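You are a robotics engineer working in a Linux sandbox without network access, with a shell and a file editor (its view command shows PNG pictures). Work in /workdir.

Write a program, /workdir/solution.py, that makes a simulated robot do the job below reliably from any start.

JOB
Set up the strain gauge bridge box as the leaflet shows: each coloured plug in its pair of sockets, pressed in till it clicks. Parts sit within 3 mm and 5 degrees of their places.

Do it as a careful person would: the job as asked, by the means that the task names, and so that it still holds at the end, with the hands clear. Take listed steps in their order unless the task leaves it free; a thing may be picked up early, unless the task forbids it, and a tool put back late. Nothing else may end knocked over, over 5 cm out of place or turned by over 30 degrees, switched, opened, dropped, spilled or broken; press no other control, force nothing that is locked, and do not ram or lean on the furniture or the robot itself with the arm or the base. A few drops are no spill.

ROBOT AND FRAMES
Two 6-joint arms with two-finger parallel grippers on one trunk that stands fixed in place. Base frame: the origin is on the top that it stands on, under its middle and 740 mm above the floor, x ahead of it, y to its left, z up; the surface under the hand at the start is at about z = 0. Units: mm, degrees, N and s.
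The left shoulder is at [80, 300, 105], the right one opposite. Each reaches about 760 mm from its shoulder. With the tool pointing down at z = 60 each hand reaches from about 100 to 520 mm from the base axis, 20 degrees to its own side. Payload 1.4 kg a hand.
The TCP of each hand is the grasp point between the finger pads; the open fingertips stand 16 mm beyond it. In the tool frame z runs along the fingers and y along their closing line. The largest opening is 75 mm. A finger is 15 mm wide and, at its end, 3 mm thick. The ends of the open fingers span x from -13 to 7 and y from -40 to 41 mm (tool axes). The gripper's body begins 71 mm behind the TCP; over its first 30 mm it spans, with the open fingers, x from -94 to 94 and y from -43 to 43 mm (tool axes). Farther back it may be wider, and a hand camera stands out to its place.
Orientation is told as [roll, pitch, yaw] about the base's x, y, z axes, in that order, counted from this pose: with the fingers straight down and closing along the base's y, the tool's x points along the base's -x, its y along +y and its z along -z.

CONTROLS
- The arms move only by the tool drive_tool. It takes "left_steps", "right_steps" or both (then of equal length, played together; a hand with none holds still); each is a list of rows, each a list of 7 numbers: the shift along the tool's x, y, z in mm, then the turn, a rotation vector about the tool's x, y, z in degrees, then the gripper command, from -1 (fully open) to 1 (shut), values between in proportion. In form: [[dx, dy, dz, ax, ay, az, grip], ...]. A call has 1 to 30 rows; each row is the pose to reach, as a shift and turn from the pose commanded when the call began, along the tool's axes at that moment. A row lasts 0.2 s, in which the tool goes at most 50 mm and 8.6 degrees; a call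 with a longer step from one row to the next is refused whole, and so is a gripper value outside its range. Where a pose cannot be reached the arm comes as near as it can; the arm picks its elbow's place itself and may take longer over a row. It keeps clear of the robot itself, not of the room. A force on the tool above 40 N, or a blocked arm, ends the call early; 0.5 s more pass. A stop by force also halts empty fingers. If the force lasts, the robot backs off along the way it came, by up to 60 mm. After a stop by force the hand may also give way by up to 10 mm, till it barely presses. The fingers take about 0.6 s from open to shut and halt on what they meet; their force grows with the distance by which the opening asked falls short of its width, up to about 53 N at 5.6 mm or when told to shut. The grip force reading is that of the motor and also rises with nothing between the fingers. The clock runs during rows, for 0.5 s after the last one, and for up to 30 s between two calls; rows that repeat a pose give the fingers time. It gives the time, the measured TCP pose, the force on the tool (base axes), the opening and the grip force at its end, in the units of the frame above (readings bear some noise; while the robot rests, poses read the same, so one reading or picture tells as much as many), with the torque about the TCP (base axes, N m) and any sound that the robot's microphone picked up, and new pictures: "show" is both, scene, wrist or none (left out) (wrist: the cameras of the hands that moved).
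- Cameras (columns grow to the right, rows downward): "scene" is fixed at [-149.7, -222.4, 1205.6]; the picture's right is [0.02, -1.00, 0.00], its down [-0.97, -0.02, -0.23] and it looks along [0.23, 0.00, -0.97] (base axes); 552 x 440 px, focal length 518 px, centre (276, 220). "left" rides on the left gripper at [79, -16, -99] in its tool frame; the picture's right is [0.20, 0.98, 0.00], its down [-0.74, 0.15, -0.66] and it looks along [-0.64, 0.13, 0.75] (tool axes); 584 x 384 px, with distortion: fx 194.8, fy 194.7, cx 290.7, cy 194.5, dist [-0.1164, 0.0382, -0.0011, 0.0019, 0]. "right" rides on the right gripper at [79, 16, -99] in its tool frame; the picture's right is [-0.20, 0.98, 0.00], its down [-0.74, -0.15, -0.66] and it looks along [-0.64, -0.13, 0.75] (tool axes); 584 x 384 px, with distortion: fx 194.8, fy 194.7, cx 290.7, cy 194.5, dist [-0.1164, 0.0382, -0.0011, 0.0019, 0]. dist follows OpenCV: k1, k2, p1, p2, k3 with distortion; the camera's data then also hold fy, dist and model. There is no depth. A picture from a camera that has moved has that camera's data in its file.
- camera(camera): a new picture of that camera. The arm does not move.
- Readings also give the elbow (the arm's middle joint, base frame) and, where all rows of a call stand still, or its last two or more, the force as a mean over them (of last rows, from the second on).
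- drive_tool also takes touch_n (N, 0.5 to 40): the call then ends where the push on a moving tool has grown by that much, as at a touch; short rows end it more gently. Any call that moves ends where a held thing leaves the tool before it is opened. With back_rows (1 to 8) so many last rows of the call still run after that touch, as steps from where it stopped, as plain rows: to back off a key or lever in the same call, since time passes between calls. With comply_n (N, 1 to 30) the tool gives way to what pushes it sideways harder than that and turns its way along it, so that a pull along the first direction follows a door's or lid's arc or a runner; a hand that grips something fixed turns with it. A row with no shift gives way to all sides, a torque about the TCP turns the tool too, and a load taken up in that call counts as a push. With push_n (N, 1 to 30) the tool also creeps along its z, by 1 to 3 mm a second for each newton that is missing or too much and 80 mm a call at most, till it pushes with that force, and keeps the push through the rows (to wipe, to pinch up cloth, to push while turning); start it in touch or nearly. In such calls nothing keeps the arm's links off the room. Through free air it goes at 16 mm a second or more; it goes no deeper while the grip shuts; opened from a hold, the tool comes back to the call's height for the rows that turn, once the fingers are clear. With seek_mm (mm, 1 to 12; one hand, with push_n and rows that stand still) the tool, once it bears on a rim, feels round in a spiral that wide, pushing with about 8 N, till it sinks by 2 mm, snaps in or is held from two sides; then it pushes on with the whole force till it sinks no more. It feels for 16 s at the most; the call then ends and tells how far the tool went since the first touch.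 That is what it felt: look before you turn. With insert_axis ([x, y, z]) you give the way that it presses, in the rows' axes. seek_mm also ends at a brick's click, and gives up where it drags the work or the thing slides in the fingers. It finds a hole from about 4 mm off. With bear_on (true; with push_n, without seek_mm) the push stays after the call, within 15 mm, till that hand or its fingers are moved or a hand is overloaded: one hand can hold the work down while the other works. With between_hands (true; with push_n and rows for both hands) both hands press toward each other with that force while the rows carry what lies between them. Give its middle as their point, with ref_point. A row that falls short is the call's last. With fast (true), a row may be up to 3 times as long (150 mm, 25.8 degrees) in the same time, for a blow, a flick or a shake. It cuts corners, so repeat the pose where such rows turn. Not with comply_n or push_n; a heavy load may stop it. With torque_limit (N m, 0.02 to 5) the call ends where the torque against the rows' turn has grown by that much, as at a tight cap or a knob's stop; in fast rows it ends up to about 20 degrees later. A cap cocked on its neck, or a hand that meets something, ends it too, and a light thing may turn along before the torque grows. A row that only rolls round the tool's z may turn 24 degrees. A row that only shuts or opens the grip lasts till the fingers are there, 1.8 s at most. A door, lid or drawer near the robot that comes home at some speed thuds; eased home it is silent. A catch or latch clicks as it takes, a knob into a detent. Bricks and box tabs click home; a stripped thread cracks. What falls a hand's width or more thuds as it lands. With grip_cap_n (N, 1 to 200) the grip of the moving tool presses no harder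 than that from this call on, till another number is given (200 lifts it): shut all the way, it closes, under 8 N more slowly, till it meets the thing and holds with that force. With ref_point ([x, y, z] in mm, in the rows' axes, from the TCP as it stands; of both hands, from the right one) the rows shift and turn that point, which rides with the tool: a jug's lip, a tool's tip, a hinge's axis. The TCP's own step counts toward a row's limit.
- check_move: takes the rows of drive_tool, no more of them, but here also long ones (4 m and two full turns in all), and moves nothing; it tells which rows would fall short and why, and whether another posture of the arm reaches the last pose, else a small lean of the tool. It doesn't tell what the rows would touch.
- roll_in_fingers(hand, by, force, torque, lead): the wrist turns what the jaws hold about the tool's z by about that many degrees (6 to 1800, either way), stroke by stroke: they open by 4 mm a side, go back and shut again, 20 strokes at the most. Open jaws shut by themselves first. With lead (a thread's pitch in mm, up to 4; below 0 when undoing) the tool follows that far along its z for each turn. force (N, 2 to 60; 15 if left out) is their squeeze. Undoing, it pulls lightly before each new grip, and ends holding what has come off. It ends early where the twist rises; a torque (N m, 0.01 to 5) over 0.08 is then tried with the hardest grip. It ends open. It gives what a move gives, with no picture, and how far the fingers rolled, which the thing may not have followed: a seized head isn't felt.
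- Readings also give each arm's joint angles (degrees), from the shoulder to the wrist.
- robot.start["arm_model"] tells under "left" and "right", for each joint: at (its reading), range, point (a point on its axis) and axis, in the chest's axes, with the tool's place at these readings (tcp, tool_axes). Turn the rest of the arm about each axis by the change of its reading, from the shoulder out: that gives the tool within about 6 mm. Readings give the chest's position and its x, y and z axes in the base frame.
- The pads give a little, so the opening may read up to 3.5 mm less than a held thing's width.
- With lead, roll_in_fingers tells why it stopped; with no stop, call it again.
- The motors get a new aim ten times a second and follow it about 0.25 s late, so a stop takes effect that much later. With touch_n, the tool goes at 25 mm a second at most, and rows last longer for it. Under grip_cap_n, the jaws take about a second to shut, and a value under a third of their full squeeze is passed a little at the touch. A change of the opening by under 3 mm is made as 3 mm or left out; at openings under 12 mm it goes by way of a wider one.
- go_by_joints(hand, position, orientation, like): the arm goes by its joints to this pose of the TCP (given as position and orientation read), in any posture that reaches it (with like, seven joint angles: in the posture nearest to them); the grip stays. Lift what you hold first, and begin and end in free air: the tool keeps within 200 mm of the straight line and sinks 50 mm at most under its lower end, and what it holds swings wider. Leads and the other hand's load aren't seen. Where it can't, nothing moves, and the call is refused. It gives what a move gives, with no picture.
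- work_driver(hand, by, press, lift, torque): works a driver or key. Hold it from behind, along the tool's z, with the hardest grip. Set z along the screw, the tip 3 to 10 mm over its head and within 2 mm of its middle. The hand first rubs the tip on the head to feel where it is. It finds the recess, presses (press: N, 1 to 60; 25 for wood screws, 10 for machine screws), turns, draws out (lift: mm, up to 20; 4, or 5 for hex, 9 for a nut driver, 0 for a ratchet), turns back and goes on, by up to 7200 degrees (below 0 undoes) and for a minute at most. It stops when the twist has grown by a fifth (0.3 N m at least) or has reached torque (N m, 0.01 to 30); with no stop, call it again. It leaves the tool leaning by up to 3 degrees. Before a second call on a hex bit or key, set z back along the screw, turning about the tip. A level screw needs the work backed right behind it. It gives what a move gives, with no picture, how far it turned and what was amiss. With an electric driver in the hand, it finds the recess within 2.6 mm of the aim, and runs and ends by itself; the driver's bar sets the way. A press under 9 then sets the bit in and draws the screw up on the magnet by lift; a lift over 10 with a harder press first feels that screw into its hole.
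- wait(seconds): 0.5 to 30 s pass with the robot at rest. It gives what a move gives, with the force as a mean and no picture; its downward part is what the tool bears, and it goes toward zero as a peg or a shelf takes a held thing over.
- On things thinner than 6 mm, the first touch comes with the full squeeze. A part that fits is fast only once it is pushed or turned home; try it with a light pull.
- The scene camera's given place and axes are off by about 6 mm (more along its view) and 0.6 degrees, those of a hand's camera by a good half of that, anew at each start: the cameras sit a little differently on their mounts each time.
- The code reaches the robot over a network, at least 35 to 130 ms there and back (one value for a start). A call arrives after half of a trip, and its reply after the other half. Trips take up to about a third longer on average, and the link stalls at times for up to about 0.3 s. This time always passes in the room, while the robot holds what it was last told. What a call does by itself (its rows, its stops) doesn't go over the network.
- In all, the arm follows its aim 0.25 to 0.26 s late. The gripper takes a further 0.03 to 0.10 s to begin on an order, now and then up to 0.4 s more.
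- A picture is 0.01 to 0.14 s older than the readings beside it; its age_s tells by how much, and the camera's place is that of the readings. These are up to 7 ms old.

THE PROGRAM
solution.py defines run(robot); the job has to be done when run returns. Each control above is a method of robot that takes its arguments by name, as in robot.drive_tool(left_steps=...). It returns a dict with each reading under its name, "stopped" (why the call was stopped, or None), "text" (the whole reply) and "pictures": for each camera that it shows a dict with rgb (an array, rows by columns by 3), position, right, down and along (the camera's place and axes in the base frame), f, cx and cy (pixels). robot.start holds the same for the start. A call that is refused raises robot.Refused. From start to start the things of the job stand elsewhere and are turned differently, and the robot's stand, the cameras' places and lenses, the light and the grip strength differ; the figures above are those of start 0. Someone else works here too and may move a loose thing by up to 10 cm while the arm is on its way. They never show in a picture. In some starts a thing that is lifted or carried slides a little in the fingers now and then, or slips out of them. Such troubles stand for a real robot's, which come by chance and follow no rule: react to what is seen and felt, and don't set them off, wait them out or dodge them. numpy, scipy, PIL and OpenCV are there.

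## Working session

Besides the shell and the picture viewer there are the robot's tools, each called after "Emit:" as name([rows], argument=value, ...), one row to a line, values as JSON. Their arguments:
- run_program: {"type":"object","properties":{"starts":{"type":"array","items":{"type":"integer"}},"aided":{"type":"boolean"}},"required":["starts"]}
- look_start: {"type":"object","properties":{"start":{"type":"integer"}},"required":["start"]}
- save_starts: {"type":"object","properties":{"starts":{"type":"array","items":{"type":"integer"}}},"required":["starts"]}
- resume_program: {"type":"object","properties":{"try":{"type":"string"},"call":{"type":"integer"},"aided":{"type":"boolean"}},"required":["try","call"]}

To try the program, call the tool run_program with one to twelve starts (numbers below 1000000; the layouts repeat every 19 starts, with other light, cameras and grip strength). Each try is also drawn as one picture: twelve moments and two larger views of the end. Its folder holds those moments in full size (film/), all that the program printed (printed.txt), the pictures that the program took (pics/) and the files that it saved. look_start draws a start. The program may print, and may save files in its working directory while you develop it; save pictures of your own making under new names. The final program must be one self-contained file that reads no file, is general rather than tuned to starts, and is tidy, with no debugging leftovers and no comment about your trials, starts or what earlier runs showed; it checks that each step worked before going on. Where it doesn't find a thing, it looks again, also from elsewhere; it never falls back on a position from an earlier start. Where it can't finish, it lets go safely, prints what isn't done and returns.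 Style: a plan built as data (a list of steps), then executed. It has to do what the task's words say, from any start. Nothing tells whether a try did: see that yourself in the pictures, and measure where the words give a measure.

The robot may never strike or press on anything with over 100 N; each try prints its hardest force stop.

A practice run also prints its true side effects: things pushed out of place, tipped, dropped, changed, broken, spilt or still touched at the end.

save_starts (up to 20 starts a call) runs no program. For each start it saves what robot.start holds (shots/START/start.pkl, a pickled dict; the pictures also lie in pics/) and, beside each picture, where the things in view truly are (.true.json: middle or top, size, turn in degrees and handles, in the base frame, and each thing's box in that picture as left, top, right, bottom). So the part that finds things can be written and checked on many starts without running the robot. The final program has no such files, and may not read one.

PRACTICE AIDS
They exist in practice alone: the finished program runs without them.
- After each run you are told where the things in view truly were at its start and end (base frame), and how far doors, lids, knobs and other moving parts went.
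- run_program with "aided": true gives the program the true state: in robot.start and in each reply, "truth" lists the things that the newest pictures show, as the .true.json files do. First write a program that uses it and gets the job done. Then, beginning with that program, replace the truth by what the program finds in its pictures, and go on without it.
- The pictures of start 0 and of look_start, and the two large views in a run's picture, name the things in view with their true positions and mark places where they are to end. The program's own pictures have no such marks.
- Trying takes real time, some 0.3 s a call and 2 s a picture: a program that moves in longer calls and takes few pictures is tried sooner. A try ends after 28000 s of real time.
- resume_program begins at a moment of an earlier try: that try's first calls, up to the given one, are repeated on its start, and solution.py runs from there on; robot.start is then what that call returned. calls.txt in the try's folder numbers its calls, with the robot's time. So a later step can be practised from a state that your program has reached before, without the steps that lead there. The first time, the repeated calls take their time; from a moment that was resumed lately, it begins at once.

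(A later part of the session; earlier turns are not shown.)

```bash
cd /workdir; cat src/a_*.py src/b_*.py src/c_*.py
```

```text
"""Sets up the strain gauge bridge box as its leaflet shows.

The arms first calibrate themselves on the printed sockets of the box and map
the table with their hand cameras. Each plug is then brought to its sockets,
passing from hand to hand where the grip has to change, and is pressed in till
it clicks.

Units are mm, degrees and N. Poses are 4 x 4 matrices in a frame close to the
robot's base frame, in which the table is z = 0.
"""
import copy
import functools
import itertools
import math
from collections import Counter
from collections.abc import Callable
from dataclasses import dataclass

import cv2
import numpy as np
from numpy.linalg import inv
from scipy.optimize import least_squares
from scipy.sparse.csgraph import dijkstra
from scipy.spatial import ConvexHull
from scipy.spatial.transform import Rotation


class Setback(Exception):
    """A step did not work; it may work after a new look."""


# ---------------------------------------------------------------- geometry

UP = np.array([0.0, 0.0, 1.0])


def turn_in_plane(i, j, angle):
    """Rotations that turn axis i toward axis j, for one angle or an array of them."""
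    c, s = np.cos(np.radians(angle)), np.sin(np.radians(angle))
    turn = np.zeros(np.shape(angle) + (3, 3))
    turn[..., i, i], turn[..., j, i], turn[..., i, j], turn[..., j, j] = c, s, -s, c
    turn[..., 3 - i - j, 3 - i - j] = 1
    return turn


rx, ry, rz = (functools.partial(turn_in_plane, *plane) for plane in ((1, 2), (2, 0), (0, 1)))


def frame(rotation, position=(0, 0, 0)):
    pose = np.zeros(np.shape(rotation)[:-2] + (4, 4))
    pose[..., :3, :3], pose[..., :3, 3], pose[..., 3, 3] = rotation, position, 1
    return pose


def shift(x, y, z):
    return frame(np.eye(3), (x, y, z))


def slide(move):
    """The pose or poses made of a shift along x and y and a turn about z."""
    move = np.asarray(move, float)
    return frame(rz(move[..., 2]), move * [1, 1, 0])


def levelled(pose):
    """The pose set down flat on the table."""
    return slide([pose[0, 3], pose[1, 3], heading(pose[:, 0])])


def apply(pose, points):
    return np.asarray(points, float) @ pose[:3, :3].T + pose[:3, 3]


def twist(vector):
    """The pose made of a shift and a rotation vector."""
    return frame(cv2.Rodrigues(np.radians(vector[3:]))[0], vector[:3])


def twists(vectors):
    return frame(Rotation.from_rotvec(vectors[:, 3:], degrees=True).as_matrix(), vectors[:, :3])


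def apart(poses, pose, lever=20):
    """How far poses are from a pose, turns being counted at the end of a lever."""
    return np.linalg.norm((poses - pose)[..., :3, :] * [0.7 * lever, 0.7 * lever, 0.7 * lever, 1], axis=(-2, -1))


def untwist(pose):
    turn = cv2.Rodrigues(np.ascontiguousarray(pose[:3, :3]))[0]
    return np.concatenate([pose[:3, 3], np.degrees(turn.ravel())])


def norm(vectors):
    return np.linalg.norm(vectors, axis=-1)


def heading(vector):
    return np.degrees(np.arctan2(vector[..., 1], vector[..., 0]))


def grid(*axes):
    return np.stack(np.meshgrid(*axes, indexing="ij"), -1).reshape(-1, len(axes)).astype(float)


def block(xs, ys, zs):
    """A solid: eight corners, ordered like those of this box between pairs of limits."""
    return grid(xs, ys, zs)


def skin(solid, spacing):
    """Points spread over the faces of a solid."""
    corners = solid.reshape(2, 2, 2, 3)
    counts = [int(norm(np.diff(corners, axis=axis)).max() / spacing) + 2 for axis in range(3)]
    parts = grid(*(np.linspace(0, 1, count) for count in counts))
    parts = parts[(parts % 1 == 0).any(1)]
    return np.abs(1 - grid(*[(0, 1)] * 3) - parts[:, None]).prod(2) @ solid


FACES = np.array([[0, 1, 3, 2], [4, 5, 7, 6], [0, 1, 5, 4], [2, 3, 7, 6], [0, 2, 6, 4], [1, 3, 7, 5]])


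class Obstacles:
    """Convex solids, kept as the planes of their faces, with a berth round their sides."""

    def __init__(self, solids, berth=0.0):
        solids = np.array(solids)
        faces = solids[:, FACES].transpose(2, 1, 0, 3)
        normals = np.cross(faces[2] - faces[0], faces[3] - faces[1])
        outward = np.sign((normals * (faces.mean(0) - solids.mean(1))).sum(2))
        self.normals = (normals * (outward / norm(normals))[..., None]).astype(np.float32)
        offsets = (self.normals * faces).sum(3).max(0) + berth * norm(self.normals[..., :2])
        self.offsets = offsets[..., None].astype(np.float32)

    def between(self, a, b):
        """For each solid, whether it may come between two points."""
        return (self.normals @ np.float32([a, b]).T - self.offsets).min(2).max(0) < 5

    def distance(self, points):
        """At most the distance from each point to the nearest solid; below zero inside it."""
        return (self.normals @ np.asarray(points, np.float32).T - self.offsets).max(0).min(0)


# ---------------------------------------------------------------- the kit

# A plug's frame: the middle of its body, x across both pins, z away from them.
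PLUG_HALF = np.array([17.0, 8.0, 16.0])
PIN_X, PIN_LENGTH = 9.5, 14.0
PLUG_BODY = block((-17, 17), (-8, 8), (-16, 16))
PLUG_PINS = block((-11.5, 11.5), (-2, 2), (-30, -16))
PLUG_SKIN = np.vstack([skin(PLUG_BODY, 9), skin(PLUG_PINS, 9)])
HALF_TURN = frame(rz(180))

# Box, boards and leaflet: on the table under the middle, y away from the reader.
BOX_TOP = 48.0
BOX = block((-128, 128), (-75, 75), (0, BOX_TOP))
CONNECTORS = block((-137, -126), (-55, 55), (14, 36))
ROWS = {1: 34.0, 2: -8.0, 3: -50.0}
COLUMNS = {"bridge": -84.0, "dummy": -28.0, "shunt": 28.0, "gain": 84.0}
SOCKETS = np.array([[x + side * PIN_X, y, BOX_TOP]
                    for y in ROWS.values() for x in COLUMNS.values() for side in (-1, 1)])
BOARD = block((-75, 75), (-105, 105), (0, 6))
HOLDER = block((-16, 16), (-6, 6), (6, 22))
HOLDERS = grid((-36, 36), (-58, 2, 62), [0])
BOARD_LABEL = block((-36, 36), (-104, -86), (0, 8))
LEAFLET = np.array([[x, y, z] for x in (-210, 210) for y, z in ((-96, 0), (42, 265), (96, 0), (48, 265))], float)

# The leaflet's steps 2 to 7, two plugs each, in their order.
WIRING = {(1, "bridge"): "black", (1, "dummy"): "blue",
          (1, "shunt"): "yellow", (1, "gain"): "white",
          (2, "bridge"): "black", (2, "dummy"): "green",
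          (2, "shunt"): "red", (2, "gain"): "orange",
          (3, "bridge"): "black", (3, "shunt"): "red",
          (3, "gain"): "white"}

TABLE = block((-1500, 1500), (-1500, 1500), (-100, 0))
STAND = [block((-22, 22), (-22, 22), (0, 1200)), block((-32, 32), (-32, 32), (0, 70)),
         block((-46, 46), (-46, 46), (0, 25)),
         *(block((22, 98), (y - half, y + half), (0, top)) for y in (-300, 300) for half, top in ((100, 20), (40, 80)))]


@dataclass(eq=False)
class Plug:
    colour: str
    pose: np.ndarray


def stands(pose):
    return pose[2, 2] > 0.9


class Bench:
    """What is known of the things on the table."""

    def __init__(self):
        self.box = self.leaflet = None
        self.boards, self.holders, self.loose = [], [], []
        self.plugged, self.clicked = {}, set()
        self.mapped = False

    def seat(self, pair):
        row, column = pair
        return self.box @ shift(COLUMNS[column], ROWS[row], BOX_TOP + PLUG_HALF[2])

    def furniture(self):
        """What plugs can rest on."""
        return [TABLE, apply(self.box, BOX), apply(self.box, CONNECTORS), apply(self.leaflet, LEAFLET),
                *(apply(board, BOARD) for board in self.boards), *(apply(holder, HOLDER) for holder in self.holders)]

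    def plug_solids(self, but=None):
        return ([apply(self.seat(pair), PLUG_BODY) for pair in self.plugged if pair != but]
                + [apply(plug.pose, solid) for plug in self.loose if plug is not but for solid in (PLUG_BODY, PLUG_PINS)])

    def solids(self, but=None):
        """All that a hand must keep off; whole regions as long as the table is not mapped."""
        if self.leaflet is None:
            behind = self.box if self.box is not None else frame(rz(-90), (280, -200, 0))
            return [TABLE + 70 * UP, *STAND, apply(behind, LEAFLET * [1.6, 1.3, 1.1] + [0, 250, 0])]
        return self.furniture() + STAND + self.plug_solids(but) + ([] if self.mapped else [TABLE + 70 * UP])

    def room_at(self, places):
        """How much bare table there is round places; none where the table may end."""
        known = np.vstack([*STAND, apply(self.box, BOX), *(apply(board, BOARD) for board in self.boards)])
        sides = ConvexHull(known[:, :2]).equations
        on_table = (places[:, :2] @ sides[:, :2].T + sides[:, 2]).max(1) < -15
        things = Obstacles(self.furniture()[1:] + STAND + self.plug_solids())
        return on_table * things.distance(places * [1, 1, 0] + 3 * UP)

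    def views_of(self, place, views, but=None):
        """The views that show a place best, with whatever stands before it masked out."""
        solids = np.array(self.furniture()[1:] + self.plug_solids(but))
        solids = solids[solids[..., 2].max(1) > place[2] + 3]
        walls = Obstacles(solids)
        return best_views([view.without(solids[walls.between(place, view.pose[:3, 3])])
                           for view in best_views(views, place, 8)], place, 4)


# ---------------------------------------------------------------- the arms

UPPER_ARM, FOREARM, WRIST = 264.0, (245.0, 60.0), 74.0
WRIST_TO_TCP = np.array([44.04, 0.0, 166.3])
TOOL_DOWN = np.diag([-1.0, 1.0, -1.0])
FULL_OPENING = 75.0
GIVE_PER_NM = np.array([0.72, 0.72, 0.72, 5.7, 5.7, 5.7])
LINK_MASS = np.array([1.4, 1.0, 0.45, 0.4, 0.7])
GEAR_PLAY = np.array([0.14, 0.01, 0.01, 0.02, 0.05, 0.05])
SAG_PER_NM = np.array([0.0, 0.04, 0.1, 0.25, 0.5, 0.0])
LINK_SOLIDS = [block((-38, 38), (-42, 42), (-38, UPPER_ARM + 38)),
               block((-38, 280), (-40, 40), (22, 98)),
               block((-35, 88), (-36, 36), (-WRIST - 34, 20))]
LINK_SKINS = [skin(solid, 35) for solid in LINK_SOLIDS]

# Sections through a finger: z, the x of its back and front, its inner and outer face.
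FINGER = [(16, -8, 7, 0, 3), (-5, -20, 8, 0, 8), (-33, -42, 11, 1, 21), (-56, -76, 14, 2, 25)]


def gripper_solids(opening):
    """The convex parts of fingers and palm, in the tool frame."""
    solids = [block((-100, 8), (-46, 46), (-56, -90)), block((-75, -13), (-31, 31), (-90, -135))]
    for side in (-1, 1):
        rings = [grid((back, front), (side * (opening / 2 + inner), side * (opening / 2 + outer)), [z])
                 for z, back, front, inner, outer in FINGER]
        solids += [np.vstack(pair) for pair in zip(rings, rings[1:])]
        solids.append(block((-100, 14), (side * (opening / 2 + 2), side * (opening / 2 + 25)), (-54, -66)))
    return solids


def hand_solids(opening, sign):
    """The gripper with its motor, the camera's bracket and the camera."""
    return gripper_solids(opening) + [block((-76, -12), (-32, 32), (-135, -215)),
                                      block((-13, 80), (-22, 22), (-100, -135)),
                                      block((70, 105), (-34 * sign, -2 * sign), (-89, -126))]


@functools.cache
def hand_skin(opening, sign):
    return np.vstack([skin(solid, min(5 - solid[:, 2].mean() / 4, 24)) for solid in hand_solids(opening, sign)])


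class Arm:
    """One arm: its kinematics, their errors as calibrated, and its motion."""

    def __init__(self, robot, side):
        self.robot, self.side = robot, side
        self.sign = 1.0 if side == "left" else -1.0
        self.foot = np.array([60.0, 300.0 * self.sign, 0.0])
        self.limits = np.delete(robot.start["arm_model"][side]["range"], 2, axis=0)
        self.reply = robot.start
        self.joints = self.command = self.first_joints = self.inverse(self.read_pose())
        self.travel_sense = np.zeros(6)
        self.opening = FULL_OPENING
        self.plug = self.grasp = None
        self.sounds = []
        self.table_colour = 180 * TABLE_TINT
        self.given_mount = inv(self.read_pose()) @ camera_pose(robot.start["pictures"][side])
        self.set_errors(np.zeros(18))

    def set_errors(self, errors):
        """Joint offsets, the error of the camera's mount, and that of the arm as a whole."""
        self.errors = errors
        self.low, self.high = self.limits.T + [np.maximum(errors[:6], 0), np.minimum(errors[:6], 0)]
        self.mount = self.given_mount @ twist(errors[6:12])
        read, bent = (self.chain(self.first_joints + d)[0][:3, 3] for d in (0, self.deviation(self.first_joints)))
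        self.stand = shift(*read) @ twist(errors[12:]) @ shift(*-bent)

    def chain(self, q):
        """The tool's pose, and a point and the axis of each joint, of a faultless arm."""
        s = self.sign
        turn = rz(-s * q[0])
        across = turn[:, 1]
        base = self.foot + 105 * UP
        shoulder = base + 20 * turn[:, 0]
        elbow = shoulder + turn @ ry(q[1])[:, 2] * UPPER_ARM
        knuckle = elbow + turn @ ry(q[1] + q[2] - 90) @ [FOREARM[0], 0, FOREARM[1]]
        turn = turn @ ry(q[1] + q[2] + q[3] - 180)
        wrist = knuckle - WRIST * turn[:, 2]
        hand = turn @ rx(s * (q[4] - 90))
        tool = hand @ rz(s * q[5]) @ TOOL_DOWN
        return (frame(tool, wrist + tool @ WRIST_TO_TCP),
                np.array([base, shoulder, elbow, knuckle, wrist, wrist]),
                np.array([-s * UP, across, across, across, s * turn[:, 0], s * hand[:, 2]]))

    def inverse(self, pose):
        """The joints that bring a faultless arm to a pose or poses; stretched out if too far."""
        wrist = pose[..., :3, 3] - pose[..., :3, :3] @ WRIST_TO_TCP - self.foot - 105 * UP
        azimuth = heading(wrist)
        hand = rz(-azimuth) @ pose[..., :3, :3] @ TOOL_DOWN
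        pitch = np.arctan2(hand[..., 0, 2], hand[..., 2, 2])
        yaw = np.arcsin(np.clip(-hand[..., 1, 2], -1, 1))
        roll = np.arctan2(hand[..., 1, 0], hand[..., 1, 1])
        out = norm(wrist[..., :2]) - 20 + WRIST * np.sin(pitch)
        height = wrist[..., 2] + WRIST * np.cos(pitch)
        forearm = np.hypot(*FOREARM)
        cosine = (out ** 2 + height ** 2 - UPPER_ARM ** 2 - forearm ** 2) / (2 * UPPER_ARM * forearm)
        bend = np.arccos(np.clip(cosine, -1, 1))
        shoulder = np.arctan2(out, height) - np.arctan2(forearm * np.sin(bend), UPPER_ARM + forearm * np.cos(bend))
        elbow = bend + np.arctan2(FOREARM[1], FOREARM[0])
        knuckle = (pitch - shoulder - elbow) % (2 * np.pi) - np.pi
        angles = np.degrees([shoulder, elbow, knuckle, np.pi / 2 + self.sign * yaw, self.sign * roll])
        return np.stack([-self.sign * azimuth, *angles], -1)

    def deviation(self, q):
        """How far the links stand from their motors: offsets, and sag under their weight."""
        tool, points, axes = self.chain(q)
        middles = np.array([points[1:3].mean(0), points[2:4].mean(0), points[3], points[4],
                            apply(tool, [-34, 0, -100])])
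        carried = np.triu(np.ones((6, 5)), -1) * LINK_MASS * 9.81e-3
        lever = carried @ middles - carried.sum(1)[:, None] * points
        return self.errors[:6] + SAG_PER_NM * (lever[:, 0] * axes[:, 1] - lever[:, 1] * axes[:, 0])

    def tool_at(self, q, sense=0.0):
        return self.stand @ self.chain(q + self.deviation(q) - GEAR_PLAY * sense)[0]

    def leeway(self, pose):
        """How far the joints stay from their limits at a true pose or poses of the tool."""
        links = self.inverse(inv(self.stand) @ pose)
        short_of_stretched = ((links[..., 2] - 14) / 10) ** 2 - 0.2
        return np.minimum(np.minimum(links - self.low, self.high - links).min(-1), short_of_stretched)

    def eased(self, pose):
        """The pose, with the fingers leaning outward where the wrist cannot bend down so far."""
        links = self.inverse(inv(self.stand) @ pose)
        bearing, lean = rz(-self.sign * links[0]), np.clip(links[3] + 3 - self.high[3], 0, 12)
        return frame(bearing @ ry(-1.4 * lean) @ bearing.T @ pose[:3, :3], pose[:3, 3])

    def motors(self, pose):
        """The motor angles for a true pose of the tool."""
        links = self.inverse(inv(self.stand) @ pose)
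        return links - self.deviation(links - self.errors[:6])

    def solve(self, pose):
        pose = self.eased(pose)
        if self.leeway(pose) < 0:
            raise Setback(f"the {self.side} arm cannot reach there")
        return self.motors(pose)

    def links(self, tool):
        """The poses of the upper arm, the forearm and the wrist for a pose of the tool."""
        q = self.inverse(tool)
        return frame(rz(-self.sign * q[0]) @ ry(np.cumsum(q[1:4]) - [0, 90, 180]), self.chain(q)[1][1:4])

    def solids(self, tool=None):
        tool = self.tool if tool is None else tool
        return ([apply(pose, solid) for pose, solid in zip(self.links(tool), LINK_SOLIDS)]
                + [apply(tool, solid) for solid in hand_solids(self.read("opening"), self.sign)])

    @property
    def tool(self):
        return self.tool_at(self.joints, self.travel_sense)

    @property
    def held_pose(self):
        return self.tool @ inv(self.grasp.tool)

    @property
    def heard_click(self):
        return any("snap" in sound or "click" in sound for sound in self.sounds)

    def read(self, name):
        return self.reply[f"{self.side}_{name}"]

    def read_pose(self):
        roll, pitch, yaw = self.read("orientation")
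        return frame(rz(yaw) @ ry(pitch) @ rx(roll) @ TOOL_DOWN, self.read("position"))

    def take_reply(self, reply):
        self.reply = reply
        self.sounds.append(reply.get("heard") or "")
        self.take_pose(self.read_pose())

    def take_pose(self, read_pose):
        joints = self.inverse(read_pose)
        self.travel_sense = np.clip(self.travel_sense + (joints - self.joints) / 0.2, -1, 1)
        self.joints = joints

    def row(self, q, opening):
        step = untwist(inv(self.chain(self.command)[0]) @ self.chain(q)[0])
        return [*step.tolist(), float(1 - 2 * opening / FULL_OPENING)]

    def admits(self, pose, opening):
        """Whether the robot, keeping clear of itself, lets the tool go a little beyond this pose."""
        inward = (self.foot - pose[:3, 3]) * [1, 1, 0]
        row = self.row(self.solve(shift(*(1.5 * inward / norm(inward) - UP)) @ pose), min(opening + 4, FULL_OPENING))
        return "no clear posture" not in self.robot.check_move(**{f"{self.side}_steps": [row]})["text"]

    def rows_to(self, path, pace):
        """Cuts a path of joint angles into rows of at most `pace` mm."""
        rows, start = [], self.command
        for goal in path:
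            count = 1
            while True:
                part = np.linspace(start, goal, count + 1)
                poses = [self.chain(q)[0] for q in part]
                steps = np.array([untwist(inv(a) @ b) for a, b in zip(poses, poses[1:])])
                excess = max(norm(steps[:, :3]).max() / pace, norm(steps[:, 3:]).max() / min(8.0, pace))
                if excess <= 1:
                    break
                count = int(count * excess) + 1
            rows += list(part[1:])
            start = goal
        return rows

    def drive(self, path, pace=40.0, may_fall_short=False):
        """Follows a path of joint angles; raises Setback if a call ends short of it."""
        rows = self.rows_to(path, pace)
        for first in range(0, len(rows), 20):
            part = rows[first:first + 20]
            self.take_reply(self.robot.drive_tool(**{f"{self.side}_steps": [self.row(q, self.opening) for q in part]}))
            self.command = part[-1]
            short = [text for key, text in self.reply.items() if "out of reach" in key]
            reason = self.reply["stopped"] or short and short[0]
            if reason:
                self.rest_here()
                if may_fall_short:
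                    return
                raise Setback(f"the {self.side} arm stopped: {reason}")

    def follow(self, way):
        """Goes from posture to posture, slowing at each so as not to cut the corner."""
        self.drive([q for stop in way for q in (stop, stop)])

    def rest_here(self):
        """Makes the present pose the commanded one."""
        self.command = self.joints
        try:
            self.take_reply(self.robot.go_by_joints(
                hand=self.side, position=self.read("position"), orientation=self.read("orientation"),
                like=self.read("joint angles")))
        except self.robot.Refused:
            pass

    def straight(self, goal, pace=12.0, trim=0.0):
        """Moves the tool along a line; `trim` is added to the motors' aim."""
        start = self.tool_at(self.command - trim)
        move = untwist(inv(start) @ goal)
        count = int(norm(move[:3]) / pace) + 1
        path = [self.solve(start @ twist(move * (i + 1) / count)) for i in range(count)]
        self.drive([q + trim for q in path], pace * 1.2)

    def settle(self, goal, within, tries=5):
        """Makes up for the joints' friction till the tool is at the goal; gives the trim."""
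        aim = self.solve(goal)
        for _ in range(tries):
            if norm(self.tool[:3, 3] - goal[:3, 3]) < within:
                break
            lag = aim + GEAR_PLAY * self.travel_sense - self.joints
            self.drive([aim + np.clip(self.command + 0.9 * lag - aim, -1.2, 1.2)])
        return self.command - aim

    def torques(self, force, point):
        """The joints' torques in N m that exert a force at a point."""
        _, points, axes = self.chain(self.joints + self.errors[:6])
        return (np.cross(apply(inv(self.stand), point) - points, force) * axes).sum(1) / 1000

    def grip(self, opening):
        self.opening = opening
        self.drive([self.command])

    def look(self):
        """The hand camera's view past the fingers, once the arm has come to rest."""
        for _ in range(4):
            before = self.tool
            picture = self.robot.camera(camera=self.side)["pictures"][self.side]
            self.take_pose(camera_pose(picture) @ inv(self.given_mount))
            if apart(self.tool, before) < 1.3:
                break
        gripper = [apply(self.tool, solid) for solid in gripper_solids(self.read("opening"))]
        return View(picture, self.tool @ self.mount, self.table_colour).without(gripper)
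```

```bash
cd /workdir; cat src/d_*.py src/e_*.py src/f_*.py src/g_*.py
```

```text
# ---------------------------------------------------------------- pictures

def camera_pose(picture):
    left, _, right = np.linalg.svd(np.array([picture["right"], picture["down"], picture["along"]]).T)
    return frame(left @ right, picture["position"])


class View:
    """A picture with the camera's pose and a mask of where it shows what is looked for."""

    def __init__(self, picture, pose, table_colour):
        self.rgb = np.asarray(picture["rgb"], np.float32)
        self.pose, self.table_colour = pose, table_colour
        self.focal = np.array([picture["f"], picture.get("fy", picture["f"])], np.float32)
        self.centre = np.array([picture["cx"], picture["cy"]], np.float32) - 0.5
        self.dist = np.array(picture.get("dist", np.zeros(5)), np.float32)
        self.free = np.ones(self.rgb.shape[:2], np.uint8)
        self.maps = {}

    def without(self, solids):
        """The same view with convex solids masked out."""
        view = copy.copy(self)
        view.free = self.free.copy()
        for solid in solids:
            pixels, ahead = self.project(skin(solid, 30), widest=4.0)
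            if ahead.sum() > 2:
                hull = cv2.convexHull(np.round(pixels[ahead]).astype(np.int32))
                cv2.fillConvexPoly(view.free, hull, 0)
                cv2.polylines(view.free, [hull], True, 0, 3)
        return view

    def project(self, points, pose=None, widest=2.2):
        """The pixels of points, and whether they lie ahead of the lens."""
        pose = self.pose if pose is None else pose
        return self.through_lens((np.asarray(points, float) - pose[:3, 3]) @ pose[:3, :3], widest)

    def through_lens(self, local, widest=2.2):
        depth = np.maximum(local[..., 2], 1.0)
        x, y = local[..., 0] / depth, local[..., 1] / depth
        r = x * x + y * y
        ahead = (depth > 10) & (r < widest ** 2)
        r = np.minimum(r, 5.0)
        k1, k2, p1, p2, k3 = self.dist
        scale = 1 + r * (k1 + r * (k2 + r * k3)) + 2 * (p1 * y + p2 * x) * ahead
        return np.stack([x * scale + p2 * r, y * scale + p1 * r], -1) * self.focal + self.centre, ahead

    def shows(self, points):
        pixels, ahead = self.project(points)
        return ahead & (sample(self.free, pixels) > 0)

    def fineness(self, points):
        """Pixels to the mm of level ground at points; zero where they do not show."""
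        rays = points - self.pose[:3, 3]
        return self.shows(points) * self.focal[0] * np.sqrt(abs(rays[..., 2]) / norm(rays) ** 3)

    def on_level(self, pixels, height, pose=None):
        """Where the rays of pixels meet a level plane."""
        pose = self.pose if pose is None else pose
        bent = ((pixels - self.centre) / self.focal).reshape(-1, 1, 2)
        flat = cv2.undistortPointsIter(bent, np.eye(3), self.dist, None, None, (3, 30, 1e-6))[:, 0]
        rays = np.c_[flat, np.ones(len(flat))] @ pose[:3, :3].T
        points = pose[:3, 3] + rays * ((height - pose[2, 3]) / np.minimum(rays[:, 2:], -1e-3))
        return points.reshape(*np.shape(pixels)[:-1], 3)

    def plan(self, pose, half, step):
        """The picture laid onto the xy plane of a pose: colours, where they are valid, and places."""
        xs, ys = (np.arange(-h, h + step / 2, step) for h in half)
        places = apply(pose, grid(xs, ys, [0])).reshape(len(xs), len(ys), 3)
        pixels, ahead = self.project(places)
        return sample(self.rgb, pixels), ahead & (sample(self.free, pixels) > 0), places


def sample(image, pixels):
    """An image's values at any array of pixels; zero outside it."""
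    flat = pixels.reshape(-1, 2).astype(np.float32)
    padded = np.zeros((-(-len(flat) // 256) * 256 or 256, 2), np.float32)
    padded[:len(flat)] = np.clip(flat, -9, 9999)
    values = cv2.remap(image, padded.reshape(-1, 256, 2), None, cv2.INTER_LINEAR)
    return values.reshape(len(padded), -1)[:len(flat)].reshape(pixels.shape[:-1] + image.shape[2:])


# ---------------------------------------------------------------- the sockets

def socket_shade(radius):
    """Brightness round a socket's middle: hole, metal bush, printed ring, panel."""
    return np.interp(radius, [1.8, 2.2, 3.6, 4.0, 5.4, 5.8], [40, 160, 160, 55, 55, 200]).astype(np.float32)


def resect(view, camera, points, pixels):
    """The camera pose that shows points at pixels, its covariance and the points' misses."""
    def misses(move):
        return np.r_[(view.project(points, camera @ twist(move))[0] - pixels).ravel() / 0.15, move / 30]

    fit = least_squares(misses, np.zeros(6), loss="soft_l1", f_scale=2.0)
    return camera @ twist(fit.x), np.linalg.inv(fit.jac.T @ fit.jac), 0.15 * norm(fit.fun[:-6].reshape(-1, 2))


def measure_sockets(view, camera, reach):
    """Numbers and exact pixels of the sockets that show near where a camera (box frame) expects them."""
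    numbers, found = [], []
    rim = np.array([rz(a)[:, 0] for a in range(0, 360, 30)]) * 7
    for number, socket in enumerate(SOCKETS):
        outline, ahead = view.project(socket + rim, camera)
        (x0, y0), (x1, y1) = np.floor(outline.min(0)).astype(int), np.ceil(outline.max(0)).astype(int) + 1
        height, width = view.free.shape
        if (not ahead.all() or min(x0, y0, width - x1, height - y1) < reach
                or cv2.contourArea(outline.astype(np.float32)) < 35 or view.free[y0:y1, x0:x1].mean() < 0.9):
            continue
        fine = np.stack(np.meshgrid(np.arange(x0 * 3, x1 * 3), np.arange(y0 * 3, y1 * 3)), -1) / 3 - 1 / 3
        model = socket_shade(norm(view.on_level(fine, BOX_TOP, camera) - socket))
        model = cv2.GaussianBlur(cv2.resize(model, (x1 - x0, y1 - y0), interpolation=cv2.INTER_AREA), (0, 0), 0.7)
        patch = np.ascontiguousarray(view.rgb[y0 - reach:y1 + reach, x0 - reach:x1 + reach, 1])
        match = cv2.matchTemplate(patch, model, cv2.TM_CCOEFF_NORMED)
        _, best, _, (x, y) = cv2.minMaxLoc(match)
        if best > 0.75 and 0 < min(x, y) and max(x, y) < 2 * reach:
            before, after = match[[y, y - 1], [x - 1, x]], match[[y, y + 1], [x + 1, x]]
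            peak = np.array([x, y]) - reach + 0.5 * (before - after) / (before + after - 2 * best - 1e-9)
            numbers.append(number)
            found.append(view.project(socket, camera)[0] + peak)
    return np.array(numbers, int), np.array(found).reshape(-1, 2)


def find_rings(view, around, half):
    """Places, at the height of the box's top, of whatever looks like a socket, and how red it is."""
    colours, valid, places = view.plan(around @ shift(0, 0, BOX_TOP), half, 0.8)
    model = cv2.GaussianBlur(socket_shade(np.hypot(*np.mgrid[-11:12, -11:12]) * 0.8), (0, 0), 1.6)
    green = cv2.GaussianBlur(colours[..., 1], (0, 0), 1.0)
    match = cv2.matchTemplate(np.pad(green, 11, mode="edge"), model, cv2.TM_CCOEFF_NORMED)
    darker = cv2.blur(green, (11, 11)) < 0.93 * cv2.blur(green, (25, 25))
    match *= darker & (cv2.erode(valid.astype(np.uint8), np.ones((13, 13))) > 0)
    peaks = np.argwhere((match > 0.6) & (match == cv2.dilate(match, np.ones((15, 15)))))
    peaks = tuple(peaks[np.argsort(-match[tuple(peaks.T)])[:120]].T)
    tint = cv2.blur(colours, (13, 13))[peaks] + 1
    return places[peaks], np.log(tint[:, 0] / tint[:, 1])


def spans_grid(sockets):
    """Whether these sockets could not be taken for their neighbours."""
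    return len(sockets) >= 13 and all((side * sockets[:, 0] > 60).sum() >= 2 for side in (-1, 1)) \
        and all((sockets[:, 1] == y).sum() >= 2 for y in ROWS.values())


def match_socket_grid(rings, redness):
    """The best assignment of rings to sockets that spans the whole grid: socket and ring numbers."""
    spots, model = rings[:, :2] @ [1, 1j], SOCKETS[:, :2] @ [1, 1j]
    terms = np.c_[np.ones(len(model)), SOCKETS[:, :2], SOCKETS[:, :1] * SOCKETS[:, :2] / 100]
    gaps = spots[None] - spots[:, None]
    best = None
    for red, black in np.argwhere((abs(abs(gaps) / (2 * PIN_X) - 1) < 0.3) & (redness[:, None] > redness + 0.08)):
        along = gaps[red, black] / (2 * PIN_X)
        for first in range(0, len(model), 2):
            guess = rigid = spots[red] + (model - model[first]) * along
            for radius, slack in ((60, 9), (100, 7), (150, 6), (250, 5), (250, 3)):
                distance = abs(guess[:, None] - spots)
                hit = (distance.min(1) < slack) & (abs(model - model[first]) < radius)
                if hit.sum() < 4:
                    break
                nearest = distance.argmin(1)[hit]
                used = terms[hit]
                guess = rigid + terms @ np.linalg.solve(used.T @ used + np.diag([0, 30, 30, 300, 300]),
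                                                        used.T @ (spots[nearest] - rigid[hit]))
            else:
                if spans_grid(SOCKETS[hit]) and (best is None or hit.sum() > len(best[0])):
                    best = np.flatnonzero(hit), nearest
    return best


def sight_box(view, around, half):
    """The camera's pose in the frame of the still empty box and its covariance, or None."""
    rings, redness = find_rings(view, around, half)
    match = match_socket_grid(rings, redness)
    if match is None:
        return None
    sockets, rings = SOCKETS[match[0]], rings[match[1]]
    turn = rz(np.angle(np.vdot((sockets - sockets.mean(0))[:, :2] @ [1, 1j], rings[:, :2] @ [1, 1j]), deg=True))
    box = frame(turn, rings.mean(0) - turn @ sockets.mean(0))
    camera = resect(view, inv(box) @ view.pose, sockets, view.project(rings)[0])[0]
    for reach in (3, 2):
        numbers, pixels = measure_sockets(view, camera, reach)
        if len(numbers) < 10:
            return None
        camera, covariance, misses = resect(view, camera, SOCKETS[numbers], pixels)
    return (camera, covariance) if spans_grid(SOCKETS[numbers[misses < 0.4]]) else None


@dataclass
class Sighting:
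    """The box as one hand camera saw it from one posture."""
    arm: Arm
    joints: np.ndarray
    sense: np.ndarray
    camera: np.ndarray
    covariance: np.ndarray


ERROR_SPREAD = np.array([0.1, 0.7, 1.0, 3, 3, 3, 4, 4, 6, 0.3, 0.3, 0.3, 1.5, 1.5, 1.2, 0.3, 1.0, 1.0])
ARM_NOISE = np.diag([0.4, 0.4, 0.4, 0.08, 0.08, 0.08]) ** 2


def fit_arm_errors(arms, sightings, box):
    """Calibrates both arms; gives the box's pose, how badly each sighting fits and how unlikely the errors are."""
    weights = [np.linalg.cholesky(np.linalg.inv(s.covariance + ARM_NOISE)).T for s in sightings]

    def misses(values):
        place, errors = box @ slide(values[:3]), values[3:].reshape(len(arms), -1)
        for arm, own in zip(arms, errors):
            arm.set_errors(own.copy())
        rows = [w @ untwist(inv(place @ s.camera) @ s.arm.tool_at(s.joints, s.sense) @ s.arm.mount)
                for w, s in zip(weights, sightings)]
        return np.concatenate([*rows, *(errors / ERROR_SPREAD)])

    fit = least_squares(misses, np.zeros(3 + len(arms) * len(ERROR_SPREAD)), method="lm", xtol=1e-4, ftol=1e-4)
    seen, assumed = np.split(misses(fit.x), [6 * len(sightings)])
    return box @ slide(fit.x[:3]), norm(seen.reshape(-1, 6)), norm(assumed)


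# ---------------------------------------------------------------- fitting shapes to pictures

BLURS = (0.6, 1.0, 2.0, 3.2)
TABLE_TINT = np.array([1.06, 1.03, 0.91], np.float32)
# The middle and half width of each colour's hue, and the least strength that it has.
HUES = {"red": (-4, 16, 0.25), "orange": (25, 11, 0.42), "yellow": (53, 12, 0.38),
        "green": (145, 22, 0.18), "blue": (218, 16, 0.28)}


def likeness(view, colour, blur):
    """How much each pixel looks like a colour, and how much like lettering, both from -1 to 1."""
    if (colour, blur) not in view.maps:
        red, green, blue = cv2.split(cv2.GaussianBlur(view.rgb, (0, 0), 0.7) * (TABLE_TINT / view.table_colour))
        light = (red + green + blue) / 3
        x, y = (red - (green + blue) / 2) / (light + 0.05), 0.866 * (green - blue) / (light + 0.05)
        strength, warmth = np.hypot(x, y), 0.6 * x + 0.8 * y
        if colour in HUES:
            hue, width, least = HUES[colour]
            tests = (width - abs((np.degrees(np.arctan2(y, x)) - hue + 180) % 360 - 180)) / 4, (strength - least) / 0.1
        elif colour == "black":
            tests = (0.85 - light) / 0.25, (0.25 - strength) / 0.08, (0.08 - abs(warmth)) / 0.04 + (4 - 10 * light).clip(0)
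        elif colour == "white":
            tests = (light - 0.55) / 0.5, (0.22 - strength) / 0.08, (0.11 - warmth) / 0.07
        else:
            tests = (0.95 - light) / 0.15, (light - 0.3) / 0.15, (0.25 - strength) / 0.08, (0.03 - warmth) / 0.05
        shade = np.log(light + 0.15)
        busy = cv2.GaussianBlur(abs(shade - cv2.medianBlur(shade, 5)), (0, 0), 1.0)
        both = np.dstack([np.min(tests, 0), busy / 0.018 - 1])
        view.maps[colour, blur] = cv2.GaussianBlur(np.clip(both, -1, 1), (0, 0), blur)
    return view.maps[colour, blur]


def edges(view, blur):
    """The direction of the edge at each pixel as a doubled angle's cosine and sine, whatever its contrast."""
    if blur not in view.maps:
        rgb = cv2.GaussianBlur(view.rgb, (0, 0), 0.6)
        level = cv2.GaussianBlur(rgb.mean(2), (0, 0), 5)[..., None] + 30
        down, right = np.gradient(2 * rgb - rgb.mean(2, keepdims=True), axis=(0, 1)) / level
        turn = np.dstack([(down ** 2 - right ** 2).sum(2), -2 * (down * right).sum(2)])
        power = cv2.GaussianBlur(cv2.dilate((down ** 2 + right ** 2).sum(2), np.ones((3, 3))), (0, 0), 0.7)
        view.maps[blur] = cv2.GaussianBlur(turn / (power[..., None] + 0.0008), (0, 0), blur) * math.hypot(1, blur)
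    return view.maps[blur]


def outline(corners):
    return list(zip(corners, np.roll(corners, 1, 0)))


def ridges(solid):
    return [solid[[i, i + bit]] for i in range(8) for bit in (1, 2, 4) if not i & bit]


class Shape:
    """Samples of a thing's edges and faces; the block `core` hides what lies behind it.

    A face comes with how much it counts to find colour and lettering on it. One that
    should not have the colour is ground beside the thing, and is seen from the other side.
    """

    def __init__(self, lines, faces, core, spacing):
        points, vectors, weights = [], [], []
        for a, b in lines:
            count = int(norm(np.subtract(b, a)) / spacing) + 1
            points += list(np.linspace(a, b, 2 * count + 1)[1::2])
            vectors += [np.subtract(b, a) / count] * count
        self.edge_count, self.grain = len(points), spacing ** 2 / 50
        for (a, b, _, d), weight in faces:
            counts = (norm([b - a, d - a]) / spacing / 1.3).astype(int) + 1
            parts = grid(*((np.arange(count) + 0.5) / count for count in counts))
            area = np.cross(b - a, d - a) / len(parts)
            points += list(a + parts @ [b - a, d - a])
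            vectors += [area * np.sign(area @ (a - core.mean(0)) * weight[0])] * len(parts)
            weights += [weight] * len(parts)
        self.points, self.vectors, self.weights, self.core = map(np.float32, (points, vectors, weights, core[[0, 7]]))

    def evidence(self, view, colour, poses, blur):
        """For each pose: how much of the shape is found in a view, and how much is sought there."""
        relative = (inv(view.pose) @ poses).astype(np.float32)
        turn, place = relative[:, :3, :3].transpose(0, 2, 1), relative[:, None, :3, 3]
        local, vectors = self.points @ turn + place, self.vectors @ turn
        pixels, ahead = view.through_lens(local)
        rays = np.moveaxis(-place @ relative[:, :3, :3], -1, 0) - self.points.T[:, None] + 1e-3
        a, b = ((corner - self.points).T[:, None] / rays for corner in self.core)
        hidden = np.maximum(a, b).min(0) > np.maximum(np.minimum(a, b).max(0), 0)
        depth = np.maximum(local[..., 2], 10)
        scale = (ahead & ~hidden) * sample(view.free, pixels) * view.focal[0] / depth
        n = self.edge_count
        x, y = (vectors[:, :n, i] - local[:, :n, i] / depth[:, :n] * vectors[:, :n, 2] for i in (0, 1))
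        blur = min(BLURS, key=lambda level: abs(level - blur * (0.5 + 120 / norm(place[0, 0]))))
        length, found = np.hypot(x, y) + 1e-6, sample(edges(view, blur), pixels[:, :n])
        matched = (found[..., 0] * (x * x - y * y) + found[..., 1] * 2 * x * y) / length
        area = np.maximum(-np.einsum("ijk,ijk->ij", local[:, n:], vectors[:, n:]), 0) / depth[:, n:] * scale[:, n:] ** 2
        alike = np.einsum("ijk,jk->ij", sample(likeness(view, colour, self.grain), pixels[:, n:]), self.weights)
        shown = (length * scale[:, :n]).sum(1)
        found = (matched * scale[:, :n]).sum(1) + 0.5 * shown * (alike * area).sum(1) / (area.sum(1) + 20)
        nearness = view.focal[0] / norm(place[:, 0])
        return np.array([1.5 * found, shown + 150 * nearness]) / np.sqrt(1 + 1.5 * nearness)

    def merit(self, views, colour, poses, blur=0.0):
        """How well poses agree with the views: about 1 for a clear match, 0 or less for none."""
        found, sought = sum(self.evidence(view, colour, poses, blur) for view in views)
        return found / sought


def climb(merit, starts, spread, rng, keep=1, rounds=10):
    """The best pose near any of the starts, and its merit, by random search from coarse to fine.

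    `spread` scales the steps: shifts and turns in the pose's own frame.
    """
    results, left = [], starts[np.argsort(-merit(starts, 2.0))]
    while len(left) and len(results) < keep:
        start, middle, cloud = left[0], np.zeros(6), np.diag(spread)
        left = left[apart(left, start) > 2 * norm(spread[:3])]
        for blur in [2.0] * 3 + [1.0] * 2 + [0.0] * (rounds - 5):
            moves = middle + rng.normal(size=(100, len(cloud))) @ cloud
            poses = start @ twists(moves)
            best = moves[np.argsort(-merit(poses, blur))[:14]]
            cloud = np.vstack([(best - middle) / 4.3, 0.4 * cloud[:40]])
            middle = best.mean(0)
        results.append(start @ twist(middle))
    merits = merit(np.array(results), 0.0)
    return results[merits.argmax()], merits.max()


def plug_shape():
    body = PLUG_BODY - 0.75 * np.sign(PLUG_BODY)
    pins = [((x, y, -17), (x, y, -29)) for side in (-PIN_X, PIN_X)
            for x, y in ((side - 2, 0), (side + 2, 0), (side, -2), (side, 2))]
    plain, label, ground = (0.8, -0.2), (0.1, 2.0), (-1.0, 0)
    faces = [(quad, (1, 0)) for quad in body[FACES[[0, 1, 4, 5]]]]
    for xs, zs, weight in (((-15, 15), (-14, -1), plain), ((-11, 11), (1, 7), label), ((-15, 15), (9, 15), plain),
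                           ((-23, -19), (-14, 14), ground), ((19, 23), (-14, 14), ground),
                           ((-14, 14), (18, 22), ground), ((-5, 5), (-25, -19), ground)):
        faces += [(quad, weight) for quad in block(xs, (-7.6, 7.6), zs)[FACES[2:4]]]
    faces += [(quad, (0.01, 1.5)) for x in (-PIN_X, PIN_X)
              for quad in block((x - 2, x + 2), (-2, 2), (-29, -17))[FACES[:4]]]
    return Shape(ridges(body) + pins, faces, 0.99 * body, 5.5)


PLUG_SHAPE = plug_shape()
BOARD_SHAPE = Shape([line for solid in (BOARD, *(HOLDER + HOLDERS[:, None])) for line in outline(solid[FACES[5]])],
                    [(BOARD[FACES[5]], (1, 0))], 0.98 * BOARD, 14)
PANEL = block((-126.3, 126.3), (-73.2, 73.2), (0, BOX_TOP))
WHITE_PANEL = np.minimum(PANEL, [127, 60.5, BOX_TOP])
BOX_SHAPE = Shape(outline(PANEL[FACES[5]]) + [WHITE_PANEL[[3, 7]]], [(WHITE_PANEL[FACES[5]], (1, 0))], 0.99 * PANEL, 14)
LEAFLET_SHAPE = Shape(outline(LEAFLET[FACES[2]]), [(LEAFLET[FACES[2]], (1, 0))], block((-200, 200), (-20, 60), (0, 130)), 22)


# ---------------------------------------------------------------- finding plugs

IN_HOLDER = shift(0, 0, HOLDER[7, 2] + PLUG_HALF[2])
STANDING_SPREAD = (1.5, 1.5, 0.7, 0.5, 0.5, 1.5)
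LYING_SPREAD = (1.2, 1.2, 1.2, 2, 2, 2)


def view_worths(views, place):
    around = place + grid((-22, 0, 22), (-22, 0, 22), [5])
    return np.array([view.fineness(around).mean() for view in views])


def best_views(views, place, count):
    """The views that show the ground round a place best."""
    worths = view_worths(views, place)
    return [views[i] for i in np.argsort(-worths)[:count] if worths[i] >= 0.4 * worths.max()]


def colour_spots(views, colour, places, odds):
    """Those of a 4 mm grid of places where the views agree on a colour with lettering, the clearest first."""
    votes, weights = 0, 0.15
    for view in views:
        weight = np.minimum(view.fineness(places), 1)[..., None] ** 2
        votes += weight * (sample(likeness(view, colour, PLUG_SHAPE.grain), view.project(places)[0]) - [0.3, -0.2]).clip(0)
        weights += weight
    near, wide = (cv2.GaussianBlur(votes / weights * odds[..., None], (0, 0), blur).prod(2) ** 0.5 for blur in (2.2, 8))
    vote = near - 0.6 * wide
    peaks = (vote > 0.03) & (vote == cv2.dilate(vote, np.ones((9, 9))))
    return list(places[peaks][np.argsort(-vote[peaks])])


def resting_merit(views, colour, bench, place):
    """A plug's agreement with the views, less a charge for hovering, sinking in or not lying flat."""
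    near = Obstacles([solid for solid in bench.furniture() if Obstacles([solid]).distance([place])[0] < 60] + [TABLE])
    level = BOX_TOP * (place[2] > BOX_TOP)

    def merit(poses, blur):
        points = PLUG_SKIN @ poses[:, :3, :3].transpose(0, 2, 1) + poses[:, None, :3, 3]
        sunk = np.maximum(-near.distance(points.reshape(-1, 3)).reshape(len(poses), -1).min(1), 0)
        charge = 0.006 * (poses[:, 2, 3] - level - 8) + 0.02 * sunk + 0.1 * (1 - abs(poses[:, 2, 1]))
        return PLUG_SHAPE.merit(views, colour, poses, blur) - charge
    return merit


def fit_lying_plug(views, colour, bench, place, rng, effort=1):
    """The best pose of a plug that lies in any way near a place, and its merit."""
    merit = resting_merit(views, colour, bench, place)
    ways = rng.choice([rx(90)] * 6 + [rx(70), rx(110), ry(90), rx(180)], 800 * effort)
    starts = frame(rz(rng.uniform(0, 360, len(ways))) @ ways, rng.normal(place, (7, 7, 4), (len(ways), 3)))
    pose, worth = climb(merit, starts, [3, 3, 3, 6, 6, 6], rng, keep=2 * effort, rounds=6)
    for _ in range(2 * effort - 2):
        pose, worth = climb(merit, pose @ frame(ry(np.arange(0, 360, 90))), [2, 2, 2, 6, 4, 6], rng, keep=4, rounds=8)
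    return pose, worth


def refit_plug(views, colour, pose, spread, rng):
    """The pose of a plug that may be off by about `spread`, or now and then by far more, and its merit."""
    def merit(poses, blur):
        off = inv(pose) @ poses
        moves = np.c_[off[:, :3, 3], Rotation.from_matrix(off[:, :3, :3]).as_rotvec(degrees=True)] / spread
        return PLUG_SHAPE.merit(views, colour, poses, blur) - 0.04 * np.log1p((moves ** 2).sum(1) / 6)

    starts = pose @ twists(rng.normal(size=(500, 6)) * spread * np.linspace(0, 3, 500)[:, None])
    return climb(merit, starts, 0.7 * np.array(spread), rng, keep=3)


def seek_on_table(shape, colour, views, around, half, rng, known=()):
    """The best pose of a thing that stands on the table within a range of shifts and turns, and its merit."""
    starts = np.array([*known, *(around @ slide(rng.uniform(-1, 1, (2500, 3)) * half))])
    return climb(functools.partial(shape.merit, views, colour), starts, [10, 10, 0, 0, 0, 4], rng, keep=5, rounds=12)
```

```bash
cd /workdir; cat src/h_*.py src/i_*.py
```

```text
# ---------------------------------------------------------------- finding a way

LEVERS = np.array([7.0, 7.0, 5.5, 4.0, 3.0, 1.6])
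UPPER_ARM_CORE = Obstacles([block((-24, 24), (-28, 28), (-24, UPPER_ARM + 24))])
STAND_OBSTACLES = Obstacles(STAND)
PARKED = {"left": np.array([-5.0, -35, 105, 75, 90, 0]), "right": np.array([-25.0, -35, 105, 75, 90, 0])}


class Space:
    """The room that an arm has among solids, with a given opening and what it holds."""

    def __init__(self, arm, solids, opening, grasp=None, berth=0.0):
        self.arm, self.opening, self.obstacles = arm, opening, Obstacles(solids, berth)
        self.hand = hand_skin(round(opening), arm.sign)
        if grasp is not None:
            self.hand = np.vstack([self.hand, apply(inv(grasp.tool), PLUG_SKIN)])
        self.padding = np.clip(0.06 * norm(self.hand) - 1.5, 0, 6)

    def gaps(self, tool):
        """The smallest gap to things, less a padding that grows away from the fingertips, and to the robot itself."""
        arm = self.arm
        gap = (self.obstacles.distance(apply(tool, self.hand)) - self.padding).min()
        if gap < -60:
            return gap, gap
        links = np.vstack([apply(pose, points) for pose, points in zip(arm.links(tool)[1:], LINK_SKINS[1:])])
        # The robot keeps clear of itself by its own readings.
        read = arm.chain(arm.motors(tool))[0]
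        hand = apply(read, self.hand)
        own = min(UPPER_ARM_CORE.distance(apply(inv(arm.links(read)[0]), hand)).min(),
                  STAND_OBSTACLES.distance(np.vstack([hand, links])).min() - 10)
        return min(gap, self.obstacles.distance(links).min() - 8), own

    def clearance(self, tool):
        return min(self.gaps(tool))

    def clear_line(self, start, goal, gap):
        """Whether the tool can go straight between two poses. Near the robot itself, the robot is asked."""
        arm, move, tight = self.arm, untwist(inv(start) @ goal), []
        for part in (0, 1, 0.15, 0.35, 0.65):
            pose = arm.eased(start @ twist(move * part))
            if arm.leeway(pose) < 2 or min(gaps := self.gaps(pose)) < gap:
                return False
            tight.append((gaps[1], part, pose))
        return all(own > 26 or arm.admits(pose, self.opening) for own, _, pose in sorted(tight)[:3])

    def route(self, start, goal, margin, rng):
        """Postures that lead from one posture to another with a margin, or None."""
        ends = [(q, self.clearance(self.arm.tool_at(q)) - 2) for q in (start, goal)]
        stops = [start, goal, *self.ways_out(start), *self.ways_out(goal)]

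        @functools.cache
        def passable(i, j):
            count = int(norm((stops[i] - stops[j]) * LEVERS) / 20) + 3
            return all(self.clearance(self.arm.tool_at(q))
                       > min(margin, *(gap + 0.08 * norm((q - end) * LEVERS) for end, gap in ends))
                       for q in rng.permutation(np.linspace(stops[i], stops[j], count)))

        for _ in range(4):
            lengths = norm((np.array(stops)[:, None] - stops) * LEVERS) + 40
            while (previous := dijkstra(lengths, indices=1, return_predecessors=True)[1])[0] >= 0:
                way = [0]
                while way[-1] != 1:
                    way.append(previous[way[-1]])
                blocked = next((leg for leg in zip(way, way[1:]) if not passable(*sorted(leg))), None)
                if blocked is None:
                    return [stops[i] for i in way[1:]]
                lengths[blocked] = lengths[blocked[::-1]] = 0
            swung = [np.r_[(a[0] + b[0]) / 2, a[1] - 14, a[2:]] for a, b in ((start, goal), (goal, start))]
            around = np.array([start, goal, *swung, PARKED[self.arm.side]] * 4)
            stops += list(np.clip(rng.normal(around, 80 / LEVERS), *(self.arm.limits + [4, -4]).T))
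        return None

    def ways_out(self, q):
        """Postures above and behind a posture."""
        arm, tool = self.arm, self.arm.tool_at(q)
        lifted = [*(shift(*rz(-arm.sign * q[0]) @ step) @ tool for step in ((0, 0, 50), (0, 0, 110), (35, 0, 50))),
                  tool @ shift(0, 0, -60)]
        drawn_in = [q[0], min(q[1] - 5, -20), 105, 65]
        return [*(arm.solve(pose) for pose in lifted if arm.leeway(arm.eased(pose)) > 2), q - [0, 14, 0, 0, 0, 0],
                np.array([*drawn_in, *q[4:]]), np.array([*drawn_in, 90, 0])]


# ---------------------------------------------------------------- grasps

@dataclass(eq=False)
class Grasp:
    """The tool's pose in the frame of a plug, and the width between the fingers."""
    tool: np.ndarray
    width: float
    cost: float = 0.0

    def squeezed(self):
        """The grasp once the fingers have squared the plug up and drawn it to their middle."""
        pad = self.tool @ inv(PAD)
        across = np.round(0.7 * pad[:3, 1])
        turn = cv2.Rodrigues(np.cross(pad[:3, 1], across))[0]
        middle = pad[:3, 3] - across * (across @ (pad[:3, 3] + (self.width / 2 - PLUG_HALF[2]) * UP))
        return Grasp(frame(turn @ pad[:3, :3], middle) @ PAD, self.width)


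FACES_APART, SIDES_APART, ENDS_APART = 16.0, 34.0, 46.0
LEAST_HOLD = 10.0
PAD = shift(0, 0, -11)


def top_grasps():
    """By the faces, from the top end: these leave room to plug in. The straightest come first."""
    return [Grasp(frame(TOOL_DOWN @ ry(lean) @ rz(roll), (0, 0, 6)) @ PAD, FACES_APART, abs(lean) / 8)
            for lean in (0, 8, -8, 16, -16, 24, -24, 32, -32) for roll in (0, 180)]


def side_grasps():
    """By the narrow sides from any direction, or at a pinch by the top end and one pin, or by the faces."""
    grasps = []
    for angle, roll, skew in itertools.product(range(0, 360, 10), (0, 180), (0, -7, 7, -14, 14)):
        turn = ry(angle) @ rx(skew) @ rz(roll)
        for back in (0, 2, 4, 7):
            pad, cost = PAD @ shift(0, 0, -back), (skew / 6) ** 2 + back ** 2 / 12 + abs(angle % 180 - 90) / 30
            grasps += [Grasp(frame(TOOL_DOWN @ rz(90) @ turn, (0, 0, z)) @ pad, SIDES_APART, cost + abs(z + 7) / 20)
                       for z in (-7, -3, 3, 8)]
            if abs(angle % 180 - 90) > 35:
                grasps += [Grasp(frame(rx(90) @ TOOL_DOWN @ turn, (x, 0, -7)) @ pad, ENDS_APART, cost + 6)
                           for x in (-PIN_X, PIN_X)]
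            grasps.append(Grasp(frame(TOOL_DOWN @ turn) @ pad, FACES_APART, cost + 6))
    return grasps


def gap_between_hands(giver, given, taker, taken):
    """How near two hands come while one takes a plug from the other."""
    return min(Obstacles([apply(given.tool, solid) for solid in hand_solids(given.width + extra, giver.sign)])
               .distance(apply(taken.tool, hand_skin(round(taken.width + 12 - extra), taker.sign))).min()
               for extra in (0, 12))


# ---------------------------------------------------------------- moving about

class Mover:
    """Both arms over the bench."""

    def __init__(self, robot):
        self.arms = [Arm(robot, "right"), Arm(robot, "left")]
        self.bench = Bench()
        self.rng = np.random.default_rng(0)

    def other(self, arm):
        return self.arms[arm is self.arms[0]]

    def space(self, arm, opening, grasp=None, berth=0.0, but=None, other_tool=None):
        """The room for a planned move, with the other arm parked unless its tool is given."""
        other = self.other(arm)
        other_tool = other.tool_at(PARKED[other.side]) if other_tool is None else other_tool
        return Space(arm, self.bench.solids(but) + other.solids(other_tool), opening, grasp, berth)

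    def way(self, arm, posture):
        """A free way to a posture, or None."""
        opening = arm.grasp.width if arm.plug else max(arm.opening, arm.read("opening"))
        space = self.space(arm, opening, arm.grasp, other_tool=self.other(arm).tool)
        return space.route(arm.command, posture, 22, self.rng) or space.route(arm.command, posture, 10, self.rng)

    def go(self, arm, posture):
        if abs(arm.command - posture).max() > 0.1:
            way = self.way(arm, posture)
            if way is None:
                raise Setback(f"the {arm.side} arm has no free way")
            arm.follow(way)

    def is_parked(self, arm):
        return abs(arm.command - PARKED[arm.side]).max() < 1

    def park(self, arm):
        self.go(arm, PARKED[arm.side])

    def close_in(self, arm, goal, trim=0.0):
        """The last stretch to a pose; backs off if the hand is held up."""
        start = arm.command
        arm.straight(goal, pace=8, trim=trim)
        if norm((arm.tool - goal)[:3, 3]) < 7:
            arm.settle(goal, 0.9, tries=3)
        if norm((arm.tool - goal)[:3, 3]) > 4:
            arm.drive([start], pace=10)
            raise Setback(f"the {arm.side} hand was held up")
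```

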